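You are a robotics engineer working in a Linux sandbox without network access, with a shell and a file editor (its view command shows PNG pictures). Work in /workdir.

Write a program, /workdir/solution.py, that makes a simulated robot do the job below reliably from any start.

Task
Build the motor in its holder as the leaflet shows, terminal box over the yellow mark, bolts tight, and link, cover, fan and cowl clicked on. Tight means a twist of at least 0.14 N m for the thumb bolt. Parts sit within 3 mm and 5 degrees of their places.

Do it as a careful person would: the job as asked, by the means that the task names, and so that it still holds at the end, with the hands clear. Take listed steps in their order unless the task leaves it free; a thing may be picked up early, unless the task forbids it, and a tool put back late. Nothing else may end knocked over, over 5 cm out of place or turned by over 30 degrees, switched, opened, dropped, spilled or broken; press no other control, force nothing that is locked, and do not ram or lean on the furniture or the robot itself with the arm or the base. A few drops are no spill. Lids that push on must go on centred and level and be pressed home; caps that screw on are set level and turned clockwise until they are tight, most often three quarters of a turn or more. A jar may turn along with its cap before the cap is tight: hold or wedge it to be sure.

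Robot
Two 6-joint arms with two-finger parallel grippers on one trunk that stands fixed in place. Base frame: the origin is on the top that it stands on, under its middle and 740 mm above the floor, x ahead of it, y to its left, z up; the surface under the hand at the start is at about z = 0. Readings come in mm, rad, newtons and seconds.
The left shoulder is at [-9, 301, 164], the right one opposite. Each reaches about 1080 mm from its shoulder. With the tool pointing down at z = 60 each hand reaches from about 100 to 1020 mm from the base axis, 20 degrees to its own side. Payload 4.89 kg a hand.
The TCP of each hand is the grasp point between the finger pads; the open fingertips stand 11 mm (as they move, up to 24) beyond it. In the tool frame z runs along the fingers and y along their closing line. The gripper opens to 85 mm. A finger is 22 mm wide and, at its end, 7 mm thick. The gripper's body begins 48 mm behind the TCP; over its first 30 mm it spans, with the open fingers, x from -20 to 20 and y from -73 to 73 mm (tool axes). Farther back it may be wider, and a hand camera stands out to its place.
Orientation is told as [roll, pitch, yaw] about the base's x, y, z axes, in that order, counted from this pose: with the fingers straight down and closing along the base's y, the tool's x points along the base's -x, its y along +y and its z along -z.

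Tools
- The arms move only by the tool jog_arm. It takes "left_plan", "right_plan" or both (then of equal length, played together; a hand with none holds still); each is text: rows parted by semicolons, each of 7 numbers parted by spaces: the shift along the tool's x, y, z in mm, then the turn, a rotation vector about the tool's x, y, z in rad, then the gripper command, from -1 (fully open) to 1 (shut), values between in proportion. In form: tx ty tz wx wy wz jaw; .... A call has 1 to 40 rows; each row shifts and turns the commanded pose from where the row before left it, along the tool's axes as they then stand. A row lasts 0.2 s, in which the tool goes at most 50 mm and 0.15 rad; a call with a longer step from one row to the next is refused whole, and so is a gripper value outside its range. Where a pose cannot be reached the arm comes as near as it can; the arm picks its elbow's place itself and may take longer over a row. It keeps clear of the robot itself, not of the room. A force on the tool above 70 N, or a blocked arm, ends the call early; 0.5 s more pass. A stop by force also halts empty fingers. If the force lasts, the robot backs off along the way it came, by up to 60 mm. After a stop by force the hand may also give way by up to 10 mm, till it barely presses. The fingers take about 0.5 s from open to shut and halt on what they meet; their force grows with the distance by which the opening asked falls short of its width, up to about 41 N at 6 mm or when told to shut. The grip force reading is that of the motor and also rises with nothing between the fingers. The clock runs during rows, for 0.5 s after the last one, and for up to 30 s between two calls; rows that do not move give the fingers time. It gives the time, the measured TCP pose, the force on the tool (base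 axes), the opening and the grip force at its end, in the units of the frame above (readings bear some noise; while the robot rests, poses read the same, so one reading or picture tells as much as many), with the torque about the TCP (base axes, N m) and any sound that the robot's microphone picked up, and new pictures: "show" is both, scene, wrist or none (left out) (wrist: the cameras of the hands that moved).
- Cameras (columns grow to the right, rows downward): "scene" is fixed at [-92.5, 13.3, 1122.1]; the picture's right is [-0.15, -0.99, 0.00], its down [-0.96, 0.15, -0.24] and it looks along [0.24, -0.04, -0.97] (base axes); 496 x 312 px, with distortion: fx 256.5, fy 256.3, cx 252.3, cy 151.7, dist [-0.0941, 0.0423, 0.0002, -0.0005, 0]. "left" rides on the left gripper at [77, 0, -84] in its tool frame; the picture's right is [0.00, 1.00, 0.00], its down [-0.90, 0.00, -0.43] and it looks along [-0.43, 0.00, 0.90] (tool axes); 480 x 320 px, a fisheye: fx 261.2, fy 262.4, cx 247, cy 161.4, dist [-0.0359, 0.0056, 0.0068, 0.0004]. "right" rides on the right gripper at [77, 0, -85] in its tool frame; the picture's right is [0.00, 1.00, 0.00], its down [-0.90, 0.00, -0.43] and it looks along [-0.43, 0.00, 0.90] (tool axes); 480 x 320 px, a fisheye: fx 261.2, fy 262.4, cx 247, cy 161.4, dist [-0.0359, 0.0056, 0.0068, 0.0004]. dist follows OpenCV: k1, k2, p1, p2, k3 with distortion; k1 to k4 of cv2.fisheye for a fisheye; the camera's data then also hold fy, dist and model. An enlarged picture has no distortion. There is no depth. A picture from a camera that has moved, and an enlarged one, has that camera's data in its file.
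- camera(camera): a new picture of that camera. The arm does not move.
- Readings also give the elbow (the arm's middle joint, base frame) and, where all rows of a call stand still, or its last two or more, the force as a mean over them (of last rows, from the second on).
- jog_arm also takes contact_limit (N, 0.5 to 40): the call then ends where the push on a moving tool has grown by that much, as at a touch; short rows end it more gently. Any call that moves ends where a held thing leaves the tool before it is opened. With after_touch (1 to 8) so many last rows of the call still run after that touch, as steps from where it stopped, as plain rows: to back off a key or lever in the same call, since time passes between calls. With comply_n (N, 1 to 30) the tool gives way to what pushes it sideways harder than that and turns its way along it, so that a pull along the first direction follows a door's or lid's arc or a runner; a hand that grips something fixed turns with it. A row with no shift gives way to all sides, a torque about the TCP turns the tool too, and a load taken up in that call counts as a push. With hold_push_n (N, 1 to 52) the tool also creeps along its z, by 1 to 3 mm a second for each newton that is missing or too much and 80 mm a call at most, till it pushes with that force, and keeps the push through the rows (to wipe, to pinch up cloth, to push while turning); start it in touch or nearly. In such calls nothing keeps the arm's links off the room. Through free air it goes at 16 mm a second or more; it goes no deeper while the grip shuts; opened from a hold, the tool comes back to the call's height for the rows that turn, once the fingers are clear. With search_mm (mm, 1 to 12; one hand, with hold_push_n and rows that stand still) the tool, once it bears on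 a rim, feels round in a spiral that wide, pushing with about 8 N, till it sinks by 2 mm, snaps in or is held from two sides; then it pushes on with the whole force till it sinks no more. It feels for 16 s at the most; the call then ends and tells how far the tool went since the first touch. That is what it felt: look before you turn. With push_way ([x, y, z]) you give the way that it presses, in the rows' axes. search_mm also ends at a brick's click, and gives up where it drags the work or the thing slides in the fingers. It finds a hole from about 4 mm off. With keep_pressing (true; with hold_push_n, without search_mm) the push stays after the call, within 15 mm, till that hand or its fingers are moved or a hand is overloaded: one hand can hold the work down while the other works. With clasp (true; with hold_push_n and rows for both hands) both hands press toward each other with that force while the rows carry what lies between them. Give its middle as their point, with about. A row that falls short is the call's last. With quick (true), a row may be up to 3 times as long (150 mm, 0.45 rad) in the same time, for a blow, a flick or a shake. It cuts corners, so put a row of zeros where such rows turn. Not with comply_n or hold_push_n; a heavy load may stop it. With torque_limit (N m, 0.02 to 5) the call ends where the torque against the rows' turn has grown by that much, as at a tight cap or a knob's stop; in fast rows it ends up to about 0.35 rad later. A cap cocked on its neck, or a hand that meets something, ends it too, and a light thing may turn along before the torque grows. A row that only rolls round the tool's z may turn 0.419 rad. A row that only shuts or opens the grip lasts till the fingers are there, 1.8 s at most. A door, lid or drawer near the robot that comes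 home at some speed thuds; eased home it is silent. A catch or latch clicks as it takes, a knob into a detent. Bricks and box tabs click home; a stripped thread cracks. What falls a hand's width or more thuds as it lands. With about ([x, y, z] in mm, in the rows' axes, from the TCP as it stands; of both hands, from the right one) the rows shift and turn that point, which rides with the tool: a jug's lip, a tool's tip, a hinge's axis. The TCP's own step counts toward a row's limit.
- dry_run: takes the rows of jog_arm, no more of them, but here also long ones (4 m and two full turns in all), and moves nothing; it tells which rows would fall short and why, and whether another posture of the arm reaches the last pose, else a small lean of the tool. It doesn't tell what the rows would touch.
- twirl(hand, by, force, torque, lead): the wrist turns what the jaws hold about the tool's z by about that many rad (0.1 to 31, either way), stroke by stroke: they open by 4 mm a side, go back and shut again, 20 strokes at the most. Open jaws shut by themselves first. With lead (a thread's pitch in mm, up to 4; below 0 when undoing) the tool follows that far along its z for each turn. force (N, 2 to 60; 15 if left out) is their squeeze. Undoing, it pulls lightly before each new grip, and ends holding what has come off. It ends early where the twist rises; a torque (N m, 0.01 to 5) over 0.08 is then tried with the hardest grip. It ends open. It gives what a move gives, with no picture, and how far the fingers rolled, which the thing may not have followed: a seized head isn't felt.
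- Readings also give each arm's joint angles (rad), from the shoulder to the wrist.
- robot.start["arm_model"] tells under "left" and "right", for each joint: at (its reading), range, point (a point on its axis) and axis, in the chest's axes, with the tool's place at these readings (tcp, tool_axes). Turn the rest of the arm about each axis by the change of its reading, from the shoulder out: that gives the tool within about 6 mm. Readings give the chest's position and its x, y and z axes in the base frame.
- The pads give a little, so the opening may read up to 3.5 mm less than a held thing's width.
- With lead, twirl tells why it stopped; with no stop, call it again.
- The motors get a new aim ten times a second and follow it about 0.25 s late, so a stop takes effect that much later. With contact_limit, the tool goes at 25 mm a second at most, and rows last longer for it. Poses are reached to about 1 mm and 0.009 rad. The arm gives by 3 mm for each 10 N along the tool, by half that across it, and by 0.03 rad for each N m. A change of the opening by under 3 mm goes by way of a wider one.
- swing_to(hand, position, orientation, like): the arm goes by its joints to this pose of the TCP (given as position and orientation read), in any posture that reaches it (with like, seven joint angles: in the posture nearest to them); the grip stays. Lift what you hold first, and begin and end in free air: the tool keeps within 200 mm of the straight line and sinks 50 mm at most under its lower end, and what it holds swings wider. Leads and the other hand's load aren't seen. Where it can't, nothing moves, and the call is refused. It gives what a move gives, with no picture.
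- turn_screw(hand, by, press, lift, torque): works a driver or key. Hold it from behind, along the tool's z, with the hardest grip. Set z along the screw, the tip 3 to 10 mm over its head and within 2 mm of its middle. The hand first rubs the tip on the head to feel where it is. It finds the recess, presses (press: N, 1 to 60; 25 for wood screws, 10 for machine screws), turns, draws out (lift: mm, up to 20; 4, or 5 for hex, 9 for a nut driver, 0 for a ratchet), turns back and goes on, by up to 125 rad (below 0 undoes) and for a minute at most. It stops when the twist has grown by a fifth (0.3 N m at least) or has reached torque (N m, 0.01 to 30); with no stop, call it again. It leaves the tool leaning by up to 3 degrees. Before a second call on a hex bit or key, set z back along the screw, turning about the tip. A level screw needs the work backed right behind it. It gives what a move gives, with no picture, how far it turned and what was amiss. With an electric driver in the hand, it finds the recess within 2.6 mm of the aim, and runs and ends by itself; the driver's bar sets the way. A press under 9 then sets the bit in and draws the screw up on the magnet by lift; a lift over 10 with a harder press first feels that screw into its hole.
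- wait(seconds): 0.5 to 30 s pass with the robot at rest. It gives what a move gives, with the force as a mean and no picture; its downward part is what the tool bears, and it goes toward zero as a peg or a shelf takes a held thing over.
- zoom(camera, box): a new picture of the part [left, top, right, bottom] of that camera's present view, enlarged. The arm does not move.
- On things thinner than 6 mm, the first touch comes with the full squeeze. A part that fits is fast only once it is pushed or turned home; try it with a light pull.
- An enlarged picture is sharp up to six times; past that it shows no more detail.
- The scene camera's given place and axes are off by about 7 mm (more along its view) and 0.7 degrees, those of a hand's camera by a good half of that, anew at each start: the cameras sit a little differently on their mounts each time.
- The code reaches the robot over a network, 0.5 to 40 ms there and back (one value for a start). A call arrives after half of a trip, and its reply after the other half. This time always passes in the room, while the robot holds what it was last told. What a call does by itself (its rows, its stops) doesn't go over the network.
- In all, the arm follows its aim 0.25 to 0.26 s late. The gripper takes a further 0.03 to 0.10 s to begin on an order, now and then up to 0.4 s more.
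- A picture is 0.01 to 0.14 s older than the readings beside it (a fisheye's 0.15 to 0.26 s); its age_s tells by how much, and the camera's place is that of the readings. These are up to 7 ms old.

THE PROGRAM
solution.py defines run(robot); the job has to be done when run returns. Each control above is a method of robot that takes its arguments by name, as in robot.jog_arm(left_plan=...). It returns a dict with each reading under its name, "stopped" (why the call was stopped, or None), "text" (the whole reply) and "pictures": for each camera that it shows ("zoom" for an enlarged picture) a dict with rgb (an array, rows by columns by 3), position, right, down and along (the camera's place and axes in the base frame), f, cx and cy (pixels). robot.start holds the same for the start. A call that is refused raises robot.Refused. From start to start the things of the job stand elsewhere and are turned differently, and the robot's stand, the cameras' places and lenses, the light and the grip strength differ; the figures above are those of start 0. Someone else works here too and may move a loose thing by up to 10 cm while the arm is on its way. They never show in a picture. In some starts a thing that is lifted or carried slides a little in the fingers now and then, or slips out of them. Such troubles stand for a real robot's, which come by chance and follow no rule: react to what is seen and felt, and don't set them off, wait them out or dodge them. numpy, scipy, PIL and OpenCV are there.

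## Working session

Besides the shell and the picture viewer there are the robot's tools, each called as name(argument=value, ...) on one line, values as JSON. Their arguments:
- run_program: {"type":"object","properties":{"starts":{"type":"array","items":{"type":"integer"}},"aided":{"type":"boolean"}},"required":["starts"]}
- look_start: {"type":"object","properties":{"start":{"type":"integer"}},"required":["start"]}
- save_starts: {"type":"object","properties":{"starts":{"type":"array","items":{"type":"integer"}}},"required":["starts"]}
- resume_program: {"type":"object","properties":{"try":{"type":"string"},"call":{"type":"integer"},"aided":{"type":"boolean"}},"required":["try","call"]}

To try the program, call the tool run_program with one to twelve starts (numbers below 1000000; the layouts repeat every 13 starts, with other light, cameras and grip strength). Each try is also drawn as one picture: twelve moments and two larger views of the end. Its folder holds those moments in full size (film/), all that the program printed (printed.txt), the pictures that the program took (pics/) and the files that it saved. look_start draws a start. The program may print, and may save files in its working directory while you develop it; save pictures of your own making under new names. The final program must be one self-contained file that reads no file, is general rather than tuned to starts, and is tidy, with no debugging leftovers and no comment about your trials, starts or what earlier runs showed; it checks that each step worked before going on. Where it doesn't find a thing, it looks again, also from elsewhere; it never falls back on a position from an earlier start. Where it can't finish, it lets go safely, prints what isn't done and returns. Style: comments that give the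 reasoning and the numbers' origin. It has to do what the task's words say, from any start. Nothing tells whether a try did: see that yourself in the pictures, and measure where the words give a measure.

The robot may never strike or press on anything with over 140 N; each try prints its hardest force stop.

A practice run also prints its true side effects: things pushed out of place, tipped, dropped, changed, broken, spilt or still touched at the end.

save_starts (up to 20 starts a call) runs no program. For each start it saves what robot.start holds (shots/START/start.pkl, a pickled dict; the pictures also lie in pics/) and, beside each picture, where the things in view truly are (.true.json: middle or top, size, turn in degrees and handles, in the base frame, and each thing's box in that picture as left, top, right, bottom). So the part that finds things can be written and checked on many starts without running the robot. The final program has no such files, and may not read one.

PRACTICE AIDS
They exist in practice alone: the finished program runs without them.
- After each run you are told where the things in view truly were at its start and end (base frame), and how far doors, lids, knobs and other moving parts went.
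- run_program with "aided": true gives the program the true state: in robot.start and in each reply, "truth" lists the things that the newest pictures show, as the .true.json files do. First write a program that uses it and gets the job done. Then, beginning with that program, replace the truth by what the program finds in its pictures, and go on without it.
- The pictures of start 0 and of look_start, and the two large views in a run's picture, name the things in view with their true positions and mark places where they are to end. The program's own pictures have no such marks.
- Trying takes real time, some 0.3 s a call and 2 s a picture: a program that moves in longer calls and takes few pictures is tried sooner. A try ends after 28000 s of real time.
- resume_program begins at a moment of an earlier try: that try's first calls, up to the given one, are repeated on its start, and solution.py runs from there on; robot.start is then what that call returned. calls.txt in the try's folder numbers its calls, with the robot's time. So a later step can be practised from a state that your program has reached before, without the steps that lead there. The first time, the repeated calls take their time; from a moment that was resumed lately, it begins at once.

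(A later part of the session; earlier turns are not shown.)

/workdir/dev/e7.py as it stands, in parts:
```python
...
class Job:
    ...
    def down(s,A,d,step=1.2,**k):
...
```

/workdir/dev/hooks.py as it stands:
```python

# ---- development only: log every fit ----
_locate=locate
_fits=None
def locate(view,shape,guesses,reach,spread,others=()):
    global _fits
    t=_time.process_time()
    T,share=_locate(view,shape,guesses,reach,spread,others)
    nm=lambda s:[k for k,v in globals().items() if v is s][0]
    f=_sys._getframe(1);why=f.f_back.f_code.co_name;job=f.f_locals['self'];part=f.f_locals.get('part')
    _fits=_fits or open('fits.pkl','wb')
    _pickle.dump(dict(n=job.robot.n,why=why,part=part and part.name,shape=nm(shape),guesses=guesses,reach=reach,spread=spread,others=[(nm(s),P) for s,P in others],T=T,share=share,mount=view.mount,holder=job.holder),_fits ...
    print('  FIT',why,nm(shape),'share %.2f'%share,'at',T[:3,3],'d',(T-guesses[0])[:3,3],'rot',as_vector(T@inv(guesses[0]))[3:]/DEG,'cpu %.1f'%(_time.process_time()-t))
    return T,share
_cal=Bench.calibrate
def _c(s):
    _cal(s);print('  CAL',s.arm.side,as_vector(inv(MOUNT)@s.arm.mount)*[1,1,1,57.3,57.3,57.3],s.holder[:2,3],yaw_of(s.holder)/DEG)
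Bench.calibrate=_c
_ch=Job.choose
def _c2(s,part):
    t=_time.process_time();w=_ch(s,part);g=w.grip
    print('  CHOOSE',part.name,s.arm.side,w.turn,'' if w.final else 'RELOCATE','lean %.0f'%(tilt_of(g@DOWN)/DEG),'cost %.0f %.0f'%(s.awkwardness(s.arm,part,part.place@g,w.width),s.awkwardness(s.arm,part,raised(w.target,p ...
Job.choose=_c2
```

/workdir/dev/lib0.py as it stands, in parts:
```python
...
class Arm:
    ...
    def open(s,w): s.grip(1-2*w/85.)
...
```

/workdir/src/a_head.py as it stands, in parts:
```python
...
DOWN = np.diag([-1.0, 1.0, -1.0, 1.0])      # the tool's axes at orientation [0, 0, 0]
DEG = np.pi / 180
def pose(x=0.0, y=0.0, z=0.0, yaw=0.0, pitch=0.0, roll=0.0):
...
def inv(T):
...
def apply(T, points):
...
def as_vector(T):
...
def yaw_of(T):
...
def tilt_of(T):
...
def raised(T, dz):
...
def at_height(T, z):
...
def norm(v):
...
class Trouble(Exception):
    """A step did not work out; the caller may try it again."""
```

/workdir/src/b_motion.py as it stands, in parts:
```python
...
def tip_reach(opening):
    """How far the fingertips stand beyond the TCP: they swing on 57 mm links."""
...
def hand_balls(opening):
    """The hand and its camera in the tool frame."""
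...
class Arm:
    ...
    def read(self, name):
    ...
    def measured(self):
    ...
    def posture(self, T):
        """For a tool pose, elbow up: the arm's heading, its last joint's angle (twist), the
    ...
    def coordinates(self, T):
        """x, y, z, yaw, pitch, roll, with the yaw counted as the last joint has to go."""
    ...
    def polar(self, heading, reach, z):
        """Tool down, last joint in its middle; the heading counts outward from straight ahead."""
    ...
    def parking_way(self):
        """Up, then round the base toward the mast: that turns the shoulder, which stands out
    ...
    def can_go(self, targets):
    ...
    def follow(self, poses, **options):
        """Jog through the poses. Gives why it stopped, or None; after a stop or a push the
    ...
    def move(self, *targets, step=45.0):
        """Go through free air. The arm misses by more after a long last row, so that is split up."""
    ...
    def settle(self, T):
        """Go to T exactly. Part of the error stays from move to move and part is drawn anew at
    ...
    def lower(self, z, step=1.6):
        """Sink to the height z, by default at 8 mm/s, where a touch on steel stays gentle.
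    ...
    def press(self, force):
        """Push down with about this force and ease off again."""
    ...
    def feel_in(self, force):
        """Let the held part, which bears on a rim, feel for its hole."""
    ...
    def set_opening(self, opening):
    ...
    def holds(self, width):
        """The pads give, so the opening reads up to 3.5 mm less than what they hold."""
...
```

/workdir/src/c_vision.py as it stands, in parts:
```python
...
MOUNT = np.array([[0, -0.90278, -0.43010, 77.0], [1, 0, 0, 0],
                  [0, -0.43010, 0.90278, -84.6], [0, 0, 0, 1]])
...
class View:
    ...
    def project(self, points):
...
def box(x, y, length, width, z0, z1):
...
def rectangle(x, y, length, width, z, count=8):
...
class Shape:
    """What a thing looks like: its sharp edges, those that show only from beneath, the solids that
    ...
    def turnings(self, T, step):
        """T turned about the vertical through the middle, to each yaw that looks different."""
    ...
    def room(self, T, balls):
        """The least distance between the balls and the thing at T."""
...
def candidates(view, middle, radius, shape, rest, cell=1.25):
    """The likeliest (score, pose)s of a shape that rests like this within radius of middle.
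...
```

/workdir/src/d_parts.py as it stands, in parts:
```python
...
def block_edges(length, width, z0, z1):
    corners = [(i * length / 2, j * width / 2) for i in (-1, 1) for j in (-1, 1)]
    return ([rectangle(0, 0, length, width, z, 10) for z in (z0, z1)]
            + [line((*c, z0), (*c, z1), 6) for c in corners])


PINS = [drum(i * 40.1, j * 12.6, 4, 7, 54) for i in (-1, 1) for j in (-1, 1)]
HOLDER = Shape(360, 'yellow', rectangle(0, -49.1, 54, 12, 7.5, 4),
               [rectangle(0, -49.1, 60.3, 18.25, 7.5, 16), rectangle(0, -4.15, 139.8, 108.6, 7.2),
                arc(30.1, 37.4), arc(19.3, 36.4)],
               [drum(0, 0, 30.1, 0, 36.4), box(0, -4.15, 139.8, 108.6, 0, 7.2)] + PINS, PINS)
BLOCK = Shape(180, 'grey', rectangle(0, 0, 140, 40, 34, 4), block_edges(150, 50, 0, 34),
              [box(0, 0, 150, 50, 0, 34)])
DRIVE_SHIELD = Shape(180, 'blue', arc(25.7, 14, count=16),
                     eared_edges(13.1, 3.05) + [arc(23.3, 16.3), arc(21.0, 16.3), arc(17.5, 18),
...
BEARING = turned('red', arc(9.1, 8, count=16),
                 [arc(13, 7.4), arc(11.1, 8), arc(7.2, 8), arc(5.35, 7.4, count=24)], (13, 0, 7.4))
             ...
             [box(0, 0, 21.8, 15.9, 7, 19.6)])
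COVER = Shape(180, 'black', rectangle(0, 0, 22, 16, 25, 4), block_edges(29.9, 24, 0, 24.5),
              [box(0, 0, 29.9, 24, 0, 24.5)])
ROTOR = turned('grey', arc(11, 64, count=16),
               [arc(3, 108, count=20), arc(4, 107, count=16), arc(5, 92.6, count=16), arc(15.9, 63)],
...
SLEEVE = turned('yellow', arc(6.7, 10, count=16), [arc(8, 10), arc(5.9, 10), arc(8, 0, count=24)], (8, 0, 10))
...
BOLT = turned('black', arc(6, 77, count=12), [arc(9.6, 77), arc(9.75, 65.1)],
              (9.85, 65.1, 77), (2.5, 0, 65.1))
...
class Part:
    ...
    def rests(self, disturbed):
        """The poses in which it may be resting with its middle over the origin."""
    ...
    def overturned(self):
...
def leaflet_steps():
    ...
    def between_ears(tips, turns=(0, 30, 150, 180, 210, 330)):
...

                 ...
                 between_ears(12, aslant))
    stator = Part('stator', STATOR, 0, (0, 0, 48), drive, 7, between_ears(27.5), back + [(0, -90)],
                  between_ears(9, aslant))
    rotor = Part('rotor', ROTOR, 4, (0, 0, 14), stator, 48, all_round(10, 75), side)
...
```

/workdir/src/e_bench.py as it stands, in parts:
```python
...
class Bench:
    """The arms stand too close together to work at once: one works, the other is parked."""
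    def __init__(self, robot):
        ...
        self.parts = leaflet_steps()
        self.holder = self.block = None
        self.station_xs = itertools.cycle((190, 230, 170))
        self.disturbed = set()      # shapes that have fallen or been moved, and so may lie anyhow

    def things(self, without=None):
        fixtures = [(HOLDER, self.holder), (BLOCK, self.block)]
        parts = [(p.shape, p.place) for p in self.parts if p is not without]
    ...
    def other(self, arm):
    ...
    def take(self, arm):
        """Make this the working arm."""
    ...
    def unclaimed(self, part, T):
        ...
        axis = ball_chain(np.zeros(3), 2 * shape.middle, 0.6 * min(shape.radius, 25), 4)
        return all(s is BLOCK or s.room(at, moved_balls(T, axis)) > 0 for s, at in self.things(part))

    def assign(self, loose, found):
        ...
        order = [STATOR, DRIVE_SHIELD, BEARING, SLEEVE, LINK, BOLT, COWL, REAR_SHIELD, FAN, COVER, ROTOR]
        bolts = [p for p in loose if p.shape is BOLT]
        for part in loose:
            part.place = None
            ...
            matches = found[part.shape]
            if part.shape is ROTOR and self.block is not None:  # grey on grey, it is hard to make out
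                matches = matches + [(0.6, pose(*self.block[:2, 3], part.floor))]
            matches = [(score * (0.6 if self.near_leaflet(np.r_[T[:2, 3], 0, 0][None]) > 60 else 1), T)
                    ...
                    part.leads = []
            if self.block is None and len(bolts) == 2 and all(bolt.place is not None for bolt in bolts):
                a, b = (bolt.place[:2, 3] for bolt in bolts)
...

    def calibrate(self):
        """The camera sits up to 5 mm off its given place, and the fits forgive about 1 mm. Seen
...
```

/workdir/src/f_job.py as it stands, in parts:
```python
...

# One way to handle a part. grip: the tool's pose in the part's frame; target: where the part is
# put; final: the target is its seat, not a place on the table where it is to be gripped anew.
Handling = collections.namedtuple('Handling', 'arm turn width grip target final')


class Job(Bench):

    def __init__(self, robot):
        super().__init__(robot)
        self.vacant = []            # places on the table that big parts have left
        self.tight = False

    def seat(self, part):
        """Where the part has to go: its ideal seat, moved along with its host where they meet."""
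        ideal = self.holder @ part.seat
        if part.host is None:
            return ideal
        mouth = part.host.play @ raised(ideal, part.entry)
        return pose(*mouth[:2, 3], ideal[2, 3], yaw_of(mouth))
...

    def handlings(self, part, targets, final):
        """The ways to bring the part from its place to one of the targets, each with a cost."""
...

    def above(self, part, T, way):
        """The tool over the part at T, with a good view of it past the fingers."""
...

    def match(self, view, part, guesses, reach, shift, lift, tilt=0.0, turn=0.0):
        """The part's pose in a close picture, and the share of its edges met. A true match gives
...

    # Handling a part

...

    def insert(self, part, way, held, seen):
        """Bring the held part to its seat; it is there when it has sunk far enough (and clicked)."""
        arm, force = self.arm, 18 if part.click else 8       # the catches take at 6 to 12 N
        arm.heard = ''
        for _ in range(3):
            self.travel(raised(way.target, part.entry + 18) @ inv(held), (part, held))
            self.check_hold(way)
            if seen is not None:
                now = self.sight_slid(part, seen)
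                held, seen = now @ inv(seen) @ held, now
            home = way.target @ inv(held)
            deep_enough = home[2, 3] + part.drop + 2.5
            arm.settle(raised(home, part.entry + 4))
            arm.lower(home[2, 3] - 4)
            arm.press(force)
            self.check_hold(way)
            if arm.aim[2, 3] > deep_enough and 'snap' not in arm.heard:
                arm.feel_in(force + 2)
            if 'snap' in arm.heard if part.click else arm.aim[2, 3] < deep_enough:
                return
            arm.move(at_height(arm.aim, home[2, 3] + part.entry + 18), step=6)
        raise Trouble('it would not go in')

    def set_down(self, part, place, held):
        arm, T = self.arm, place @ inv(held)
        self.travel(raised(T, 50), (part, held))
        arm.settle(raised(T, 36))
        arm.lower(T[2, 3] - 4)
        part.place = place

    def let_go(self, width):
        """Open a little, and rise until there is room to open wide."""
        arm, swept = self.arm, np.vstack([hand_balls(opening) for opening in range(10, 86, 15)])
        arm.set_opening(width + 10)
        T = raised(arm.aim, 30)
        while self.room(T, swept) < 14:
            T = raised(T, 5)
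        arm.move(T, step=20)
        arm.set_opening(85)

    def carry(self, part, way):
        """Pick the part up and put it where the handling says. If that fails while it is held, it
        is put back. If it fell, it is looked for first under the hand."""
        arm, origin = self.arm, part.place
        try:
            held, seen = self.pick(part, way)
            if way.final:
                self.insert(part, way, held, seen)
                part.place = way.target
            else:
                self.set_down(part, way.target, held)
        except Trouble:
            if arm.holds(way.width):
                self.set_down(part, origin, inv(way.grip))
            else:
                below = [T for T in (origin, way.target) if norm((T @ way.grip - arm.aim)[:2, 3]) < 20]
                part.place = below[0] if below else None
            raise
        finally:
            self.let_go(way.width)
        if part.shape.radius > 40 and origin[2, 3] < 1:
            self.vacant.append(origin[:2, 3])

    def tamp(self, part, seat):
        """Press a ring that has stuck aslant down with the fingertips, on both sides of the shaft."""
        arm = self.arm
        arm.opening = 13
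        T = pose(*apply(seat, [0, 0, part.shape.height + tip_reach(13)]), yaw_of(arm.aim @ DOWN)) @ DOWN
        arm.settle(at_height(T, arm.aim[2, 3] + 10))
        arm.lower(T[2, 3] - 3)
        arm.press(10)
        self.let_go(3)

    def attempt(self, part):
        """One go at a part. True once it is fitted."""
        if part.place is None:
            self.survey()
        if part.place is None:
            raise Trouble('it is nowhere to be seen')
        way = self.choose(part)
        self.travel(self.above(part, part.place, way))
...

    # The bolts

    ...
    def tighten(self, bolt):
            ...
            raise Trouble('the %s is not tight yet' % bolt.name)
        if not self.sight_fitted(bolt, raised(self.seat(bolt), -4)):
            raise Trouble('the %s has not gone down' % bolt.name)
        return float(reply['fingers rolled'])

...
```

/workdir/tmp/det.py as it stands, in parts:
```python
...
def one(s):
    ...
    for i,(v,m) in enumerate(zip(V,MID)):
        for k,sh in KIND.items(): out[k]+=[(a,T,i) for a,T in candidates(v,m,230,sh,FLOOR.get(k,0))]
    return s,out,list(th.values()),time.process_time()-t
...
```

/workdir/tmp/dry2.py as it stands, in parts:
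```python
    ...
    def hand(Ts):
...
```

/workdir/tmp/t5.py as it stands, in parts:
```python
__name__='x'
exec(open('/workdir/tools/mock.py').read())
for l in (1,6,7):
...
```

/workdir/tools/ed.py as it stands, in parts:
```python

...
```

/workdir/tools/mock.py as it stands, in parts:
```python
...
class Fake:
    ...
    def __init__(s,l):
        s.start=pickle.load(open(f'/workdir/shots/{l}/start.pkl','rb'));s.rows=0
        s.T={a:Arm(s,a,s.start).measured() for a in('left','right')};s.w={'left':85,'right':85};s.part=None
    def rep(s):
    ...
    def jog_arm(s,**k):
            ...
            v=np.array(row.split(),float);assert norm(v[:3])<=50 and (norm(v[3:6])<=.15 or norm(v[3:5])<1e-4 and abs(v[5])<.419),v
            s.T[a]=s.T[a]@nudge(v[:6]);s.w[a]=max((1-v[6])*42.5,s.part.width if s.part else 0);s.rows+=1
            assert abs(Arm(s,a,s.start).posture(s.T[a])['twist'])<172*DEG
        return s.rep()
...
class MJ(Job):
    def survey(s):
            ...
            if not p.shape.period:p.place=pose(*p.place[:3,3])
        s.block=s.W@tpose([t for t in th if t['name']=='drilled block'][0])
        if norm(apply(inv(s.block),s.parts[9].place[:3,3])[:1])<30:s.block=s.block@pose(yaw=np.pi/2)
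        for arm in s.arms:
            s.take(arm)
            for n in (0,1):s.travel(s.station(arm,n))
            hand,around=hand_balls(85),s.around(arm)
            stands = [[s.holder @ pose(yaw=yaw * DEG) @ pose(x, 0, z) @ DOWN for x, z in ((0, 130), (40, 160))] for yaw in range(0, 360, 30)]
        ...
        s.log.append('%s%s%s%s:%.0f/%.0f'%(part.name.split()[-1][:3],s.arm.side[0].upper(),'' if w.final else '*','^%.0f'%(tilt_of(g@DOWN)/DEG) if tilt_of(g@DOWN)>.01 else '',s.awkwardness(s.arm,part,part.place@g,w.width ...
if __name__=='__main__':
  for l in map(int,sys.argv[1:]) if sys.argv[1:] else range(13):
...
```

View /workdir/runs/023_start7/film.png

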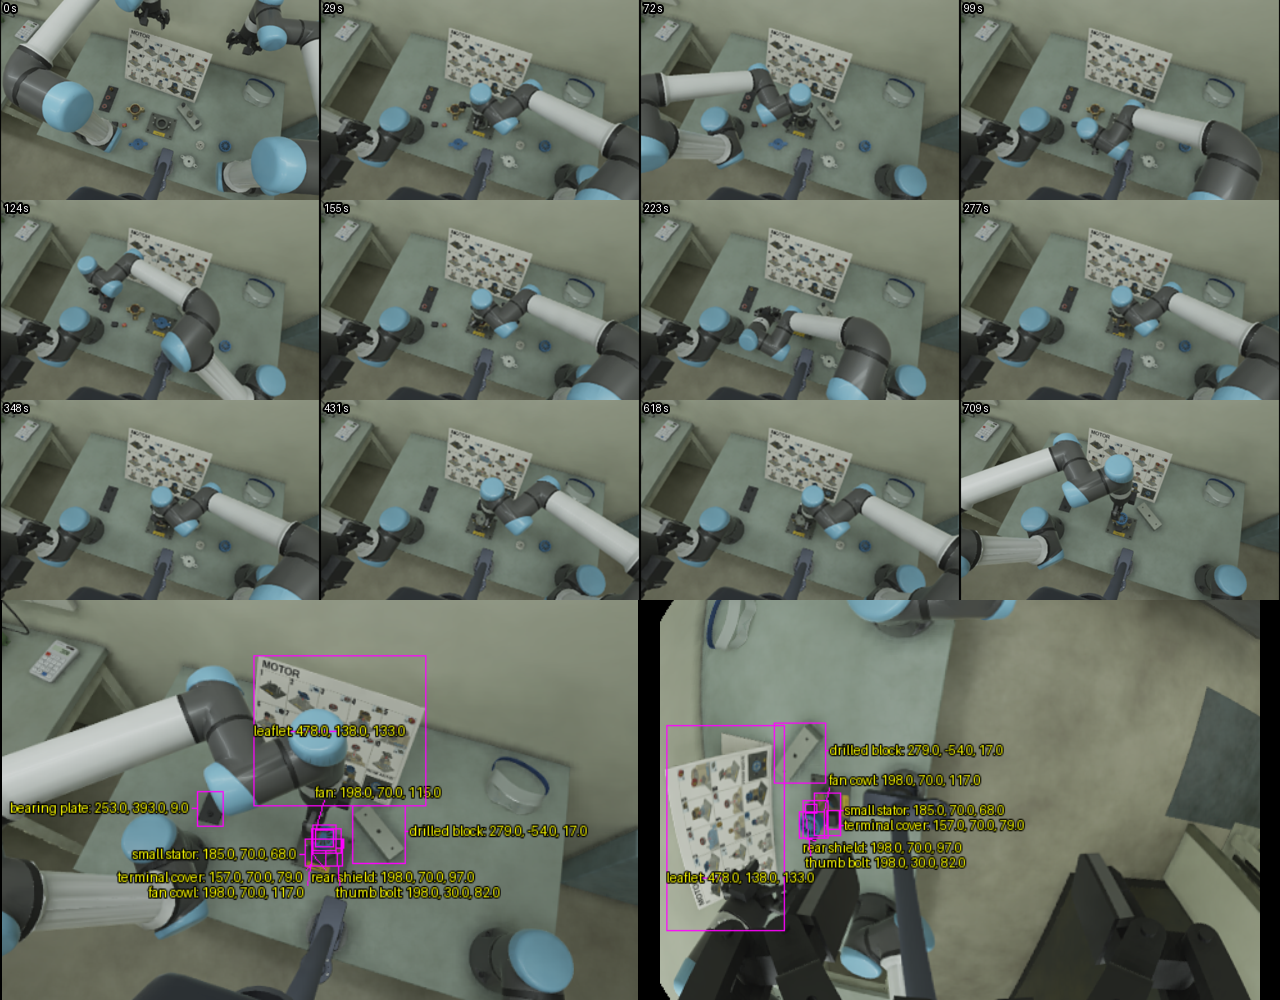

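```bash
cd /workdir && python - <<'E'
exec(open('/workdir/tools/ed.py').read())
between('f_job.py','# One way to handle','    def seat(','''# One way to handle a part. grip: the tool's pose in the part's frame; target: where the part is
# put; drop: how far above the target it is let go.
Handling = collections.namedtuple('Handling', 'arm turn width grip target drop')


def tip_corners(width):
    """The corners of the fingertips in the tool frame, opened to go round this width."""
    return [[x, y * (width / 2 + 12), tip_reach(width)] for x in (-11, 11) for y in (-1, 1)]


class Job(Bench):

    def __init__(self, robot):
        super().__init__(robot)
        self.spots = []             # places on the table from which parts have been picked
        self.tight = False

''')
between('f_job.py','    def handlings(','    def above(','''    def handlings(self, part, targets):
        """The ways to bring the part from its place to one of the targets, each with a cost."""
        costs, ways = {}, []

        def cost_at(arm, T, width):
            key = arm, width, (np.round(T, 2) + 0.0).tobytes()
            if key not in costs:
                costs[key] = self.awkwardness(arm, part, T, width)
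            return costs[key]

        widths = (part.under if part.overturned() else part.grips).widths
        for lean, arm, (turn, width) in itertools.product((0, 12, -12, 24, -24, 45, -45), self.arms, widths.items()):
            cost = 5 * abs(lean) + 25 * (arm is not self.arm) + 30 * part.tried.count((arm, turn))
            pick = part.place @ part.grip(turn, lean)
            if any(way[0] < cost - 120 for way in ways) or abs(pick[2, 1]) > 0.3 or pick[2, 2] > -0.6:
                continue
            pick = raised(pick, max(1.5 - apply(pick, tip_corners(width))[:, 2].min(), 0))      # clear of the table
            grip, cost = inv(part.place) @ pick, cost + cost_at(arm, pick, width)
            drop = max(part.drop + part.grips.tips - apply(grip, tip_corners(width))[:, 2].min(), 0)
            for target in targets if cost < np.inf else ():
                to_put = cost_at(arm, raised(target, drop + 5) @ grip, width)
                if to_put < 1000 and apply(target @ grip, tip_corners(width))[:, 2].min() > 0:
                    turning = np.abs(np.diff([arm.coordinates(T)[3] for T in (arm.aim, pick, target @ grip)]))
                    ways.append((cost + to_put + turning.sum(), Handling(arm, turn, width, grip, target, drop)))
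        return ways

    def free_spots(self, part):
        """Poses in which the part could be stood on the table, turned about as it will be fitted."""
        ball = np.array([[0, 0, 10, part.shape.radius + 12]])
        spots = [pose(*xy, 0, yaw_of(self.holder)) for xy in self.spots]
        return [T @ pose(yaw=spin * DEG) for T in spots for spin in (0, 45, 135, 180, 225, 315)
                if self.room(T, ball, part) > 0 and norm((T - part.place)[:3, 3]) > 5]

    def choose(self, part):
        """The best handling that dry_run agrees to. A part that is hard to get at, or lies so that
        no grip suits its seat, is first stood on a free spot. An overturned one is only picked up."""
        if part.overturned():
            ways = self.handlings(part, [part.place])
        else:
            seat, spins = self.seat(part), range(0, 360, part.shape.period or 30)
            ways = self.handlings(part, [seat @ pose(yaw=spin * DEG) for spin in spins])
            if part.shape.height < 50 and not any(cost < 200 for cost, _ in ways):
                ways += [(cost + 150, way) for cost, way in self.handlings(part, self.free_spots(part))]
        for _, way in sorted(ways, key=lambda way: way[0])[:60]:
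            self.take(way.arm)
            way.arm.opening = way.width + 12
            try:
                routes = [self.route(self.above(part, T, way)) + [T @ way.grip] for T in (part.place, way.target)]
            except Trouble:
                continue
            if all(way.arm.can_go(route) for route in routes):
                part.tried.append((way.arm, way.turn))
                return way
        raise Trouble('neither hand can get at it')

''')
between('f_job.py','    def match(','    # Handling a part','''    def match(self, views, part, guesses, reach, shift, lift, tilt=0.0, turn=0.0):
        """The part's pose in close pictures, and the share of its edges met: 0.5 to 0.95 for a true
        match, under 0.2 where there is nothing. The last four arguments tell how far the pose may
        change in each way."""
        upright_and_round = not part.shape.period and tilt_of(guesses[0]) < 20 * DEG
        spread = [shift, shift, lift, tilt, tilt, 0 if upright_and_round else turn]
        return locate(views, part.shape, guesses, reach, spread, self.things(part))

    def inspect(self, part, lead):
        """The part's pose near the lead, however it lies and on whatever, or None. One picture
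        cannot tell that, so it is looked at from four sides."""
        shape, at = part.shape, apply(lead, part.shape.middle)
        self.take(max(self.arms, key=lambda arm: len(self.stands(arm, at)) + 3.5 * (arm is self.arm)))
        views = self.look_round(at, max(shape.radius, shape.height / 2) + 50)
        found = [c for view in views[::2] for rest in part.rests(True) for c in candidates(view, at, 100, shape, rest)]
        found.sort(key=lambda c: -c[0])
        fits = [self.match(views, part, shape.turnings(T, 8), 15, 10, 10, 0.2, 0.2)
                for T in [lead] + [T for _, T in found if self.unclaimed(part, T)][:6]]
        fits = [(T, share) for T, share in fits if self.unclaimed(part, T) or self.in_seat(part, T)]
        return max(fits + [(None, 0.45)], key=lambda fit: fit[1])[0]

    def search(self, part):
        """Follow the leads to a part; if there are none, look over the whole table for some."""
        if not part.leads:
            self.survey()
        while part.leads:
            part.place = None
            part.place = self.inspect(part, part.leads.pop(0))
            if part.place is not None:
                part.leads = []
        if part.place is None:
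            raise Trouble('it was not found')

    def lose(self, part, *leads):
        part.place, part.leads = None, list(leads)
        self.disturbed.add(part.shape)

    def in_seat(self, part, T):
        return norm(apply(T - self.seat(part), part.shape.middle)[:2]) < 4

    def sight_loose(self, part):
        """Find out exactly where the part is, from just above it."""
        view = self.look_at(part, part.place, 14)
        guesses = part.shape.turnings(part.place, 6) if tilt_of(part.place) < 3 * DEG else [part.place]
        T, share = self.match([view], part, guesses, 14, 10, 0, turn=0.2)
        if share < 0.4:
            self.lose(part)
            raise Trouble('it is not where it was seen')
        part.place = T

    def sight_held(self, part, held):
        """The part's pose in the tool frame as the hand's camera sees it."""
        view = self.look_at(part, self.arm.measured() @ held, 8)
        T, share = self.match([view], part, [view.tool @ held], 1, 1, 0.5, 0.03, 0.03)
        return inv(view.tool) @ T if share > 0.35 else held

    def sight_slid(self, part, seen):
        """Like sight_held, for a part that may have slid since it was seen. Its weight draws it
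        straight down, so any other move has to fit the picture clearly better."""
        view = self.look_at(part, self.arm.measured() @ seen, 8)
        T, share = self.match([view], part, [raised(view.tool @ seen, -dz) for dz in range(0, 10, 2)], 1, 0, 4)
        free, better = self.match([view], part, [T], 5, 2, 0.5, 0.08, 0.03)
        if better > share + 0.25:
            T, share = free, better
        return inv(view.tool) @ T if share > 0.35 else seen

    def sight_fitted(self, part, seat):
        """True if the part that was let go in its seat shows there. One picture tells height poorly,
        so that is taken as it was felt. Only a ring, which was dropped, is checked for it: its four
        circles tell it to 0.5 mm. It may use up half of the task's 3 mm and 5 degrees."""
        view = self.look_at(part, seat, 8)
        if part.drop:
            T, share = self.match([view], part, [raised(seat, dz) for dz in (0, 3, 6, 10)], 6, 3, 3, 0.1)
            return share > 0.4 and abs((T - seat)[2, 3]) < 1.5 and tilt_of(T) < 2.5 * DEG
        T, share = self.match([view], part, [seat], 3, 2, 0, 0.02, 0.03)
        if share > 0.4:
            part.place = T
        return share > 0.2

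''')
between('f_job.py','    def insert(','    def set_down','''    def insert(self, part, way, held, seen):
        """Bring the held part to its seat; it is there when it has sunk far enough (or clicked)."""
        arm, force = self.arm, 18 if part.click else 8       # the catches take at 6 to 12 N
        arm.heard = ''
        for _ in range(3):
            self.travel(raised(way.target, part.entry + 18) @ inv(held), (part, held))
            self.check_hold(way)
            now = self.sight_slid(part, seen)
            held, seen = now @ inv(seen) @ held, now
            home = way.target @ inv(held)
            deep_enough = home[2, 3] + way.drop + 2.5
            arm.settle(raised(home, part.entry + 4))
            arm.lower(home[2, 3] - 4)
            arm.press(force)
            self.check_hold(way)
            if arm.aim[2, 3] > deep_enough and 'snap' not in arm.heard:
                arm.feel_in(force + 2)
            if 'snap' in arm.heard if part.click else arm.aim[2, 3] < deep_enough:
                return
            arm.move(at_height(arm.aim, home[2, 3] + part.entry + 18), step=6)
        raise Trouble('it would not go in')

    def hand_over(self, part, way, held):
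        """Right an overturned part: this hand swings inward until it points up, over the middle of
        the table, and the other takes the part from above. Gives the handling that sets it down."""
        giver, taker = self.arm, self.other(self.arm)
        meeting, aside = giver.polar(-56 * DEG, 420, 480), taker.polar(25 * DEG, 300, 580)
        swing = [meeting @ pose(pitch=angle * DEG) for angle in range(0, 205, 6)]
        swing = swing[:np.argmin([tilt_of(T @ held) for T in swing]) + 1]
        # The hands grip across each other; their 22 mm wide fingers pass only on a wider part.
        width = part.grips.widths.get((way.turn + 90) % 360, way.width)
        tips = part.grips.tips if way.width > 23 else part.under.tips + 1
        grips = [pose(0, 0, tips + tip_reach(width), (way.turn + turn) * DEG) @ DOWN for turn in (-90, 90)]
        grip = min(grips, key=lambda grip: abs(taker.posture(swing[-1] @ held @ grip)['twist']))
        self.travel(meeting, (part, held))
        taker.opening = width + 14
        taker.move(*taker.parking_way()[::-1], aside)
        try:
            if giver.follow(swing + swing[-1:]):
                raise Trouble('the hand could not turn it over')
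            T = giver.measured() @ held @ grip
            taker.move(at_height(T, aside[2, 3]))
            taker.settle(raised(T, 25))
            taker.lower(T[2, 3], step=3)
            taker.set_opening(0)
            if not taker.holds(width):
                taker.set_opening(width + 14)
                raise Trouble('the other hand missed it')
            giver.set_opening(way.width + 14)
        finally:
            taker.move(at_height(taker.aim, aside[2, 3]), aside, step=30)
            giver.follow([T for T in swing[::-1] if T[2, 2] < giver.aim[2, 2] + 0.001])
            self.arm, idle = (giver, taker) if taker.opening else (taker, giver)
            idle.opening = 85
            idle.move(*idle.parking_way())
        spots = self.free_spots(part)
        target = min(spots, key=lambda T: self.awkwardness(taker, part, T @ grip, width))
        return Handling(taker, None, width, grip, target, 0)

''')
between('f_job.py','    def carry(','    # The bolts','''    def carry(self, part, way):
        """Pick the part up and put it where the handling says. If that fails while it is held, it
        is put back. If it fell, it will be looked for where it was picked and under the hand."""
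        origin = part.place
        if apply(origin, part.shape.corners)[:, 2].min() < 10 and not part.floor:
            self.spots.append(origin[:2, 3])
        try:
            held, seen = self.pick(part, way)
            if part.overturned():
                way = self.hand_over(part, way, held)
                origin, held = way.target, inv(way.grip)
            if self.in_seat(part, way.target):
                self.insert(part, way, held, seen)
                part.place = way.target
            else:
                self.set_down(part, way.target, held)
        except Trouble:
            below = self.arm.aim @ inv(way.grip)
            below = way.target if self.in_seat(part, below) else at_height(below, 0)
            self.lose(part, *[below][:int(norm((below - origin)[:2, 3]) > 50)], origin)
            if self.arm.holds(way.width):
                self.set_down(part, origin, inv(way.grip))
                part.leads = [origin]
            raise
        finally:
            self.let_go(way.width)

    def tamp(self, part, seat):
        """Press a ring down with the fingertips, on both sides of the shaft. True if they get down
        to where its top should be, and no farther."""
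        arm = self.arm
        arm.opening = 13
        T = pose(*apply(seat, [0, 0, part.shape.height + tip_reach(13)]), yaw_of(arm.aim @ DOWN)) @ DOWN
        arm.settle(at_height(T, arm.aim[2, 3] + 10))
        arm.lower(T[2, 3] - 4)
        arm.press(10)
        high = (arm.aim - T)[2, 3]
        self.let_go(3)
        return -3 < high < 1

    def attempt(self, part):
        """One go at a part. True once it is fitted."""
        if part.place is None or part.leads:
            self.search(part)
        seat = self.seat(part)
        if not (part.drop and self.in_seat(part, part.place)):      # a ring there needs only tamping
            way, expected = self.choose(part), part.place
            self.travel(self.above(part, part.place, way))
            self.sight_loose(part)
            if norm(as_vector(inv(expected) @ part.place)[3:]) > 15 * DEG:
                return False        # it lies otherwise than the grip was chosen for
            self.carry(part, way)
            if not self.in_seat(part, way.target):
                return False
            seat = way.target
        part.place = seat
        if not (self.sight_fitted(part, seat) or part.click or part.drop and self.tamp(part, seat)):
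            self.lose(part, seat)
            raise Trouble('it does not sit right')
        spin = pose(yaw=yaw_of(seat) - yaw_of(self.seat(part)))
        part.play = part.place @ inv(self.holder @ part.seat @ spin)
        return True

''')
sub('f_job.py','''        if not self.sight_fitted(bolt, raised(self.seat(bolt), -4)):
            raise Trouble('the %s has not gone down' % bolt.name)
''','')
sub('/workdir/tmp/det.py','FLOOR.get(k,0)','pose(z=FLOOR.get(k,0))')
open('/workdir/dev/hooks.py','w').write('''
# ---- development only: log every fit ----
_locate=locate
_fits=None
def locate(views,shape,guesses,reach,spread,others=()):
    global _fits
    t=_time.process_time()
    T,share=_locate(views,shape,guesses,reach,spread,others)
    nm=lambda s:[k for k,v in globals().items() if v is s][0]
    f=_sys._getframe(1);job=f.f_locals['self'];part=f.f_locals.get('part');g=f.f_back if part else f
    why=g.f_code.co_name if g.f_code.co_name[0]!='<' else g.f_back.f_code.co_name
    _fits=_fits or open('fits.pkl','wb')
    _pickle.dump(dict(n=views[0].n,ns=[v.n for v in views],why=why,part=part and part.name,shape=nm(shape),guesses=guesses,reach=reach,spread=spread,others=[(nm(s),P) for s,P in others],T=T,share=share,mount=views[0].mount,holder=job.holder),_fits);_fits.flush()
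    print('  FIT #%d'%views[0].n,why,nm(shape),'share %.2f'%share,'mid',apply(T,shape.middle).round(1),'tilt %.1f yaw %.0f'%(tilt_of(T)/DEG,yaw_of(T)/DEG),'d',apply(T-guesses[0],shape.middle).round(1),'cpu %.1f'%(_time.process_time()-t))
    return T,share
_look=Bench.look
def _l(s,*a):
    v=_look(s,*a);v.n=s.robot.n;return v
Bench.look=_l
_cal=Bench.calibrate
def _c(s):
    _cal(s);print('  CAL',s.arm.side,as_vector(inv(MOUNT)@s.arm.mount)*[1,1,1,57.3,57.3,57.3],s.holder[:2,3],yaw_of(s.holder)/DEG)
Bench.calibrate=_c
_as=Bench.assign
def _a(s,loose,found):
    _as(s,loose,found);print('  ASSIGN',' '.join('%s%s%s'%(p.name.split()[-1],None if p.place is None else apply(p.place,p.shape.middle).round().astype(int).tolist(),'?'*len(p.leads)) for p in loose).replace(', ',','))
Bench.assign=_a
_in=Job.inspect
def _i(s,part,lead):
    T=_in(s,part,lead);tr=[(t['centre'],t['tilt']) for t in s.robot.truth if part.name.split()[-1] in t['name'].split()[-1] and (t['name']==part.name or 'shield' not in t['name'])]
    print('  INSPECT',part.name,'lead',apply(lead,part.shape.middle).round(),'->',T is not None and (apply(T,part.shape.middle).round(1).tolist(),round(tilt_of(T)/DEG)),'true',tr);return T
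Job.inspect=_i
_ch=Job.choose
def _c2(s,part):
    t=_time.process_time();w=_ch(s,part);g=w.grip
    print('  CHOOSE',part.name,s.arm.side,w.turn,'' if s.in_seat(part,w.target) else 'RELOCATE','lean %.0f'%(tilt_of(g@DOWN)/DEG),'drop %.1f'%w.drop,'cost %.0f %.0f'%(s.awkwardness(s.arm,part,part.place@g,w.width),s.awkwardness(s.arm,part,raised(w.target,w.drop+5)@g,w.width)),'cpu %.1f'%(_time.process_time()-t));return w
Job.choose=_c2
''')
between('/workdir/tools/mock.py',"            hand,around=hand_balls(85)","if __name__",'''            s.log.append(str(len(s.look_round(apply(s.holder,[0,-4,25]),90)))+'/%d'%len(s.stands(arm,apply(s.holder,[0,-4,25]))))
    def look(s,*a):return None
    def sight_loose(s,p):pass
    def sight_slid(s,p,h):return h
    def sight_held(s,p,h):return h
    def sight_fitted(s,p,seat):return True
    def attempt(s,p):
        if s.holder is None:s.survey()
        if REST and not p.tried:
            r=p.rests(True);k=min(REST,len(r)-1) if REST>0 else -1
            xy=p.place[:2,3] if not p.floor else s.spots[0] if p.drop else s.block[:2,3]+[-70,0]
            p.place=pose(*xy,0,np.random.rand()*7)@r[k]
        return Job.attempt(s,p)
    def hand_over(s,p,w,h):
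        s.robot.wd[s.other(s.arm).side]=p.grips.widths.get((w.turn+90)%360,w.width);return Job.hand_over(s,p,w,h)
    def choose(s,part):
        w=Job.choose(s,part);g=w.grip;s.robot.wd[s.arm.side]=w.width
        s.log.append('%s%s%s%s:%.0f/%.0f'%(part.name.split()[-1][:3],s.arm.side[0].upper(),'' if s.in_seat(part,w.target) else '*','^%.0f'%(tilt_of(g@DOWN)/DEG) if tilt_of(g@DOWN)>.01 else '',s.awkwardness(s.arm,part,part.place@g,w.width),s.awkwardness(s.arm,part,raised(w.target,w.drop+5)@g,w.width)));return w
REST=int(os.environ.get('REST',0))
''')
sub('/workdir/tools/mock.py',"s.part=None","s.wd={}","s.part.width if s.part else 0","s.wd.get(a,0)","assert abs(Arm","assert s.T[a][2,2]>0 or abs(Arm")
E
export OMP_NUM_THREADS=1 OPENBLAS_NUM_THREADS=1; (timeout 500 python tools/mock.py 0 2 4 6 8 10 12 > tmp/m1.txt 2>&1 &  REST=-1 timeout 250 python tools/mock.py 1 3 5 > tmp/m2.txt 2>&1;  REST=1 timeout 250 python tools/mock.py 7 9 >> tmp/m2.txt 2>&1; wait); cat tmp/m1.txt tmp/m2.txt
```

```text
0 rows 1759 cpu 10 4/10 4/10 shiL:0/14 beaR:0/15 staR:0/0 linR*:55/0 linR:0/29 covR:0/22 rotR:0/37 sleR:17/56 beaR:0/37 shiR:0/24 bolR:0/9 bolR:0/9 fanL:0/21 cowL:0/7 []
2 rows 1743 cpu 9 4/10 4/10 shiL:0/14 beaL:23/15 staL:0/0 linR*:86/0 linR:0/29 covR:0/22 rotR:0/37 sleR:27/56 beaR:0/37 shiR^12:3/12 bolR:0/9 bolR:0/9 fanL:0/21 cowL:0/7 []
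4 rows 1656 cpu 9 4/10 4/10 shiL:13/14 beaR:0/15 staR:0/0 linR^12:0/32 covR:23/22 rotR:0/37 sleR:0/56 beaR:0/37 shiR^12:0/12 bolR:0/9 bolR:0/9 fanR:0/21 cowL:19/7 []
6 rows 1737 cpu 9 4/10 4/10 shiL^12:0/11 beaR:5/15 staR:0/0 linR:0/29 covR*:101/0 covR:0/22 rotR:0/37 sleR:0/56 beaR:0/37 shiR^12:0/12 bolR:0/9 bolR:0/9 fanL:0/21 cowL:0/7 []
8 rows 1651 cpu 9 4/10 4/10 shiR:0/14 beaR:0/15 staR:0/0 linR:102/29 covR:0/22 rotR:0/37 sleR:1/56 beaR:0/37 shiR:0/24 bolR:0/9 bolR:0/9 fanR:0/21 cowL:0/7 []
10 rows 1665 cpu 9 4/10 4/10 shiL:0/14 beaR:0/15 staR:0/0 linR^12:0/32 covR:0/22 rotR:0/37 sleR:0/56 beaR:0/37 shiR:9/24 bolR:0/9 bolR:0/9 fanL:0/21 cowL:67/7 []
12 rows 1688 cpu 9 4/10 4/10 shiL:0/14 beaL:0/15 staL:0/0 linR:45/29 covR:0/22 rotR:0/37 sleR:11/56 beaR:0/37 shiR:0/24 bolR:0/9 bolR:0/9 fanL:0/21 cowL:0/7 []
1 rows 700 cpu 1 4/10 4/10 shiL*^180:0/0 shiL:0/14 beaL:0/15 TROUBLE the stator could not be fitted ['stator: neither hand can get at it', 'stator: neither hand can get at it', 'stator: neither hand can get at it', 'stator: neither hand can get at it', 'stator: neither hand can get at it', 'stator: neither hand can get at it', 'stator: neither hand can get at it', 'stator: neither hand can get at it', 'stator: neither hand can get at it', 'stator: neither hand can get at it']
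3 rows 673 cpu 1 4/10 4/10 shiL*^180:8/3 shiL:9/14 beaL:8/15 TROUBLE the stator could not be fitted ['stator: neither hand can get at it', 'stator: neither hand can get at it', 'stator: neither hand can get at it', 'stator: neither hand can get at it', 'stator: neither hand can get at it', 'stator: neither hand can get at it', 'stator: neither hand can get at it', 'stator: neither hand can get at it', 'stator: neither hand can get at it', 'stator: neither hand can get at it']
5 rows 2379 cpu 3 4/10 4/10 shiL*^180:1/0 shiR*^180:0/0 shiL*^180:0/0 shiR*^180:1/0 shiL*^180:0/0 shiR*^180:0/0 shiL*^180:0/0 shiR*^180:0/0 shiL*^180:0/0 shiR*^180:0/0 TROUBLE the drive shield could not be fitted ['drive shield: min() iterable argument is empty', 'drive shield: min() iterable argument is empty', 'drive shield: min() iterable argument is empty', 'drive shield: min() iterable argument is empty', 'drive shield: min() iterable argument is empty', 'drive shield: min() iterable argument is empty', 'drive shield: min() iterable argument is empty', 'drive shield: min() iterable argument is empty', 'drive shield: min() iterable argument is empty', 'drive shield: min() iterable argument is empty']
Traceback (most recent call last):
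  File "/workdir/tools/mock.py", line 62, in <module>
    with contextlib.redirect_stdout(o):J.build()
                                       ~~~~~~~^^
  File "/workdir/src/f_job.py", line 436, in build
    self.fit(part)
    ~~~~~~~~^^^^^^
  File "/workdir/src/f_job.py", line 426, in fit
    if self.attempt(part):
       ~~~~~~~~~~~~^^^^^^
  File "/workdir/tools/mock.py", line 49, in attempt
    return Job.attempt(s,p)
           ~~~~~~~~~~~^^^^^
  File "/workdir/src/f_job.py", line 339, in attempt
    self.carry(part, way)
    ~~~~~~~~~~^^^^^^^^^^^
  File "/workdir/src/f_job.py", line 297, in carry
    way = self.hand_over(part, way, held)
  File "/workdir/tools/mock.py", line 51, in hand_over
    s.robot.wd[s.other(s.arm).side]=p.grips.widths.get((w.turn+90)%360,w.width);return Job.hand_over(s,p,w,h)
                                                                                       ~~~~~~~~~~~~~^^^^^^^^^
  File "/workdir/src/f_job.py", line 263, in hand_over
    giver.follow([T for T in swing[::-1] if T[2, 2] < giver.aim[2, 2] + 0.001])
    ~~~~~~~~~~~~^^^^^^^^^^^^^^^^^^^^^^^^^^^^^^^^^^^^^^^^^^^^^^^^^^^^^^^^^^^^^^^
  File "/workdir/src/b_motion.py", line 166, in follow
    reply = self.call('jog_arm', **self.plan(rows), **options)
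  File "/workdir/src/b_motion.py", line 71, in call
    reply = getattr(self.robot, tool)(**arguments)
  File "/workdir/tools/mock.py", line 18, in jog_arm
    v=np.array(row.split(),float);assert norm(v[:3])<=50 and (norm(v[3:6])<=.15 or norm(v[3:5])<1e-4 and abs(v[5])<.419),v
                                         ^^^^^^^^^^^^^^^^^^^^^^^^^^^^^^^^^^^^^^^^^^^^^^^^^^^^^^^^^^^^^^^^^^^^^^^^^^^^^^^
AssertionError: [-0.    0.    0.   -0.   -0.42  0.   -0.65]
```

```bash
cd /workdir && python - <<'E'
exec(open('/workdir/tools/ed.py').read())
sub('d_parts.py',"back + [(0, -90)],\n                  between_ears(9, aslant))","back, between_ears(9, aslant))",
'''BLOCK = Shape(180, 'grey', rectangle(0, 0, 140, 40, 34, 4), block_edges(150, 50, 0, 34),
              [box(0, 0, 150, 50, 0, 34)])
''','''BLOCK = plain_block('grey', 150, 50, 34)        # the rack of the rotor and the bolts
PLATE = plain_block('black', 150, 60, 13)       # the rack of the bearings and the sleeve
''','''COVER = Shape(180, 'black', rectangle(0, 0, 22, 16, 25, 4), block_edges(29.9, 24, 0, 24.5),
              [box(0, 0, 29.9, 24, 0, 24.5)])
''','''COVER = plain_block('black', 29.9, 24, 24.5)
''','''PINS = [''','''def plain_block(paint, length, width, height, **more):
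    return Shape(180, paint, rectangle(0, 0, length - 8, width - 8, height, 4),
                 block_edges(length, width, 0, height), [box(0, 0, length, width, 0, height)], **more)


PINS = [''',"    corners = [(i * length / 2, j * width / 2) for i in (-1, 1) for j in (-1, 1)]\n","    uprights = [(i * length / 2, j * width / 2) for i in (-1, 1) for j in (-1, 1)]\n","for c in corners])","for c in uprights])")
sub('e_bench.py',"        self.holder = self.block = None\n","        self.holder, self.racks = None, {}\n",
"[(HOLDER, self.holder), (BLOCK, self.block)]","[(HOLDER, self.holder), *self.racks.items()]",
"s is BLOCK or","s in self.racks or",
"        bolts = [p for p in loose if p.shape is BOLT]\n","",
"""ROTOR and self.block is not None:  # grey on grey, it is hard to make out
                matches = matches + [(0.6, pose(*self.block[:2, 3], part.floor))]""","""ROTOR and BLOCK in self.racks:     # grey on grey, it is hard to make out
                matches = matches + [(0.6, pose(*self.racks[BLOCK][:2, 3], part.floor))]""")
between('e_bench.py',"            if self.block is None and len(bolts)","    def calibrate",'''            self.infer_racks()

    def infer_racks(self):
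        """Each rack lies under the two parts that stand at its ends."""
        for rack, ends, span in (BLOCK, (BOLT, BOLT), 112), (PLATE, (BEARING, SLEEVE), 104):
            for a, b in itertools.product(*([T[:2, 3] for s, T in self.things() if s is end] for end in ends)):
                if abs(norm(b - a) - span) < 15:
                    self.racks.setdefault(rack, pose(*(a + b) / 2, 0, np.arctan2(*(b - a)[::-1])))

''')
sub('f_job.py',"        self.spots = []             # places on the table from which parts have been picked\n","",
'''        if apply(origin, part.shape.corners)[:, 2].min() < 10 and not part.floor:
            self.spots.append(origin[:2, 3])
''','',
"            giver.follow([T for T in swing[::-1] if T[2, 2] < giver.aim[2, 2] + 0.001])\n",
"            giver.follow(swing[np.argmax([T[:3, 2] @ giver.aim[:3, 2] for T in swing])::-1])\n",
'''        spots = self.free_spots(part)
        target = min(spots, key''','''        target = min(self.free_spots(part), key''',
'''            if not self.in_seat(part, way.target):
                return False
            seat = way.target
        part.place = seat
''','''            if not self.in_seat(part, part.place):
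                return False
            seat = way.target
        part.place = seat
''')
between('f_job.py','    def free_spots','    def choose','''    def free_spots(self, part):
        """Poses in which the part could be stood on the table: at the roomiest place on either side
        of the holder, turned about as it will be fitted."""
        def roominess(T):
            return self.room(T, np.array([[0, 0, 10, 0]]), part) * (norm((T - part.place)[:3, 3]) > 5)

        spots = [max((self.holder @ pose(side * x, y) for x in range(110, 220, 20) for y in range(60, -100, -20)),
                     key=lambda T: min(roominess(T), 70)) for side in (-1, 1)]
        return [T @ pose(yaw=spin * DEG) for T in spots for spin in (0, 45, 135, 180, 225, 315)]

''')
sub('/workdir/tools/mock.py',"s.block[:2,3]+[-70,0]","s.racks[BLOCK][:2,3]+[-70,0]","s.spots[0]","s.free_spots(p)[0][:2,3]")
between('/workdir/tools/mock.py',"        s.block=s.W@","        for arm in s.arms","        s.infer_racks();assert len(s.racks)==2\n")
E
export OMP_NUM_THREADS=1 OPENBLAS_NUM_THREADS=1; (timeout 500 python tools/mock.py 0 2 3 6 7 9 > tmp/m1.txt 2>&1 &  REST=-1 timeout 250 python tools/mock.py 1 3 5 > tmp/m2.txt 2>&1;  REST=1 timeout 250 python tools/mock.py 7 9 >> tmp/m2.txt 2>&1; wait); cat tmp/m1.txt tmp/m2.txt | cut -c1-600
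```

```text
0 rows 1761 cpu 12 4/10 4/10 shiL:0/14 beaR:55/15 staR:0/0 linR*:55/0 linR:0/29 covR:0/22 rotR:0/37 sleR:1085/56 beaR:1065/37 shiR:0/24 bolR:0/9 bolR:0/9 fanL:0/21 cowL:0/7 []
2 rows 1745 cpu 12 4/10 4/10 shiL:0/14 beaL:79/15 staL:0/0 linR*:86/0 linR:0/29 covR:0/22 rotR:0/37 sleR:1095/56 beaR:1065/37 shiR^12:3/12 bolR:0/9 bolR:0/9 fanL:0/21 cowL:0/7 []
3 rows 1661 cpu 12 4/10 4/10 shiL:9/14 beaR:55/15 staR:0/0 linR:20/29 covR:0/22 rotR:0/37 sleR:1068/56 beaR:1065/37 shiL:0/24 bolL:0/9 bolL:0/9 fanL:0/21 cowL:0/7 []
6 rows 1739 cpu 12 4/10 4/10 shiL^12:0/11 beaR:60/15 staR:0/0 linR:0/29 covR*:101/0 covR:0/22 rotR:0/37 sleR:1068/56 beaR:1065/37 shiR^12:0/12 bolR:0/9 bolR:0/9 fanL:0/21 cowL:0/7 []
7 rows 1728 cpu 11 4/10 4/10 shiR:26/14 beaR:87/15 staR:0/0 linR:26/29 covR*:82/0 covR:0/22 rotR:0/37 sleR:1068/56 beaR:1065/37 shiR:0/24 bolR:0/9 bolR:0/9 fanR:0/21 cowL:0/7 []
9 rows 1705 cpu 11 4/10 4/10 shiL:0/14 beaR:55/15 staR:0/0 linR:0/29 covR:0/22 rotR:0/37 sleR:1068/56 beaR:1065/37 shiR:5/24 bolR:0/9 bolR:0/9 fanR:0/21 cowL:25/7 []
1 rows 3622 cpu 8 4/10 4/10 shiL*^180:0/0 shiR:0/14 beaR:0/15 staR*^180:0/0 staL:0/0 linR*^180:0/0 linL:0/29 covR*^180:0/0 covL:0/22 rotL^45:1181/30 sleR^45:0/49 beaR:0/31 shiR*^180:3/0 shiL:0/24 bolL^45:0/0 bolL^45:0/0 fanR*^168:0/0 fanL:0/21 cowL*^180:2/2 cowR:0/7 []
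3 rows 3702 cpu 9 4/10 4/10 shiL*^180:8/3 shiR:0/14 beaR:0/15 staR*^180:0/0 staL:0/0 linR*^180:0/0 linL:0/29 covR*^180:0/0 covL:0/22 rotR^45:0/30 sleR^45:1116/49 beaR:0/31 shiL*^180:0/0 shiR:0/24 bolR^45:1154/0 bolR^45:1104/0 fanL*^180:0/0 fanR:0/21 cowL*^180:0/0 cowR:0/7 ['rotor: neither hand can get at it']
5 rows 3627 cpu 8 4/10 4/10 shiL*^180:0/0 shiR:0/14 beaR:0/15 staR*^180:0/0 staL:0/0 linL*^180:6/2 linR:0/29 covR*^180:0/0 covL:0/22 rotR^45:111/30 sleL^45:1110/49 beaL:0/31 shiL*^180:0/0 shiR:0/24 bolR^45:1104/0 bolL^45:35/0 fanL*^180:0/0 fanR:0/21 cowL*^168:38/37 cowR:0/7 []
7 rows 2938 cpu 9 4/10 4/10 shiL*^168:0/0 shiR:0/14 beaR:0/15 staR*^180:0/0 staL:0/0 linR*^45:46/0 linR:0/29 covR*^45:14/0 covR:0/22 rotR^45:1172/30 sleR:0/56 beaR:0/31 shiR*^180:0/0 shiL:0/24 bolL^45:1209/0 bolL^45:1104/0 fanL*^180:0/0 fanR:0/21 cowR^45:0/1 ['link: neither hand can get at it', 'link: neither hand can get at it', 'link: neither hand can get at it']
9 rows 3063 cpu 9 4/10 4/10 shiL*^180:0/0 shiR:27/14 beaR:26/15 staR*^180:0/0 staL:0/0 linR*^45:0/2 linR:19/29 covR*^45:0/0 covR:0/22 rotL^45:56/30 sleL:0/56 beaL:0/31 shiR*^180:2/0 shiL:0/24 bolL^45:1189/0 bolL^45:1158/0 fanL*^180:0/0 fanR:0/21 cowR^45:9/1 []
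```

```bash
cd /workdir && export OMP_NUM_THREADS=1 OPENBLAS_NUM_THREADS=1; cat > tmp/v.py <<'E'
exec(open('/workdir/tools/common.py').read())
ims=[]
L=load(23,7)
P=pose(253,393,0,1*DEG)
for f in fits(23,7):
    if f['why']=='sight_loose' and f['shape'] in('BEARING','SLEEVE') and len(ims)<2:
        v=fview(L,f);ims.append(overlay(v,[(plain_block('black',150,60,8),P)],1,gain=2.2))
v=vw([r for r in L.values() if r['name']=='zoom'][3],{'right':f['mount']});im=overlay(v,[],3,gain=2.2);u=(v.project(P[:3,3])*3).astype(int);ims.append(im[max(u[1]-240,0):u[1]+240,max(u[0]-240,0):u[0]+240])
mont(ims,3)
E
timeout 300 python tmp/v.py
```

```text
(no output)
```

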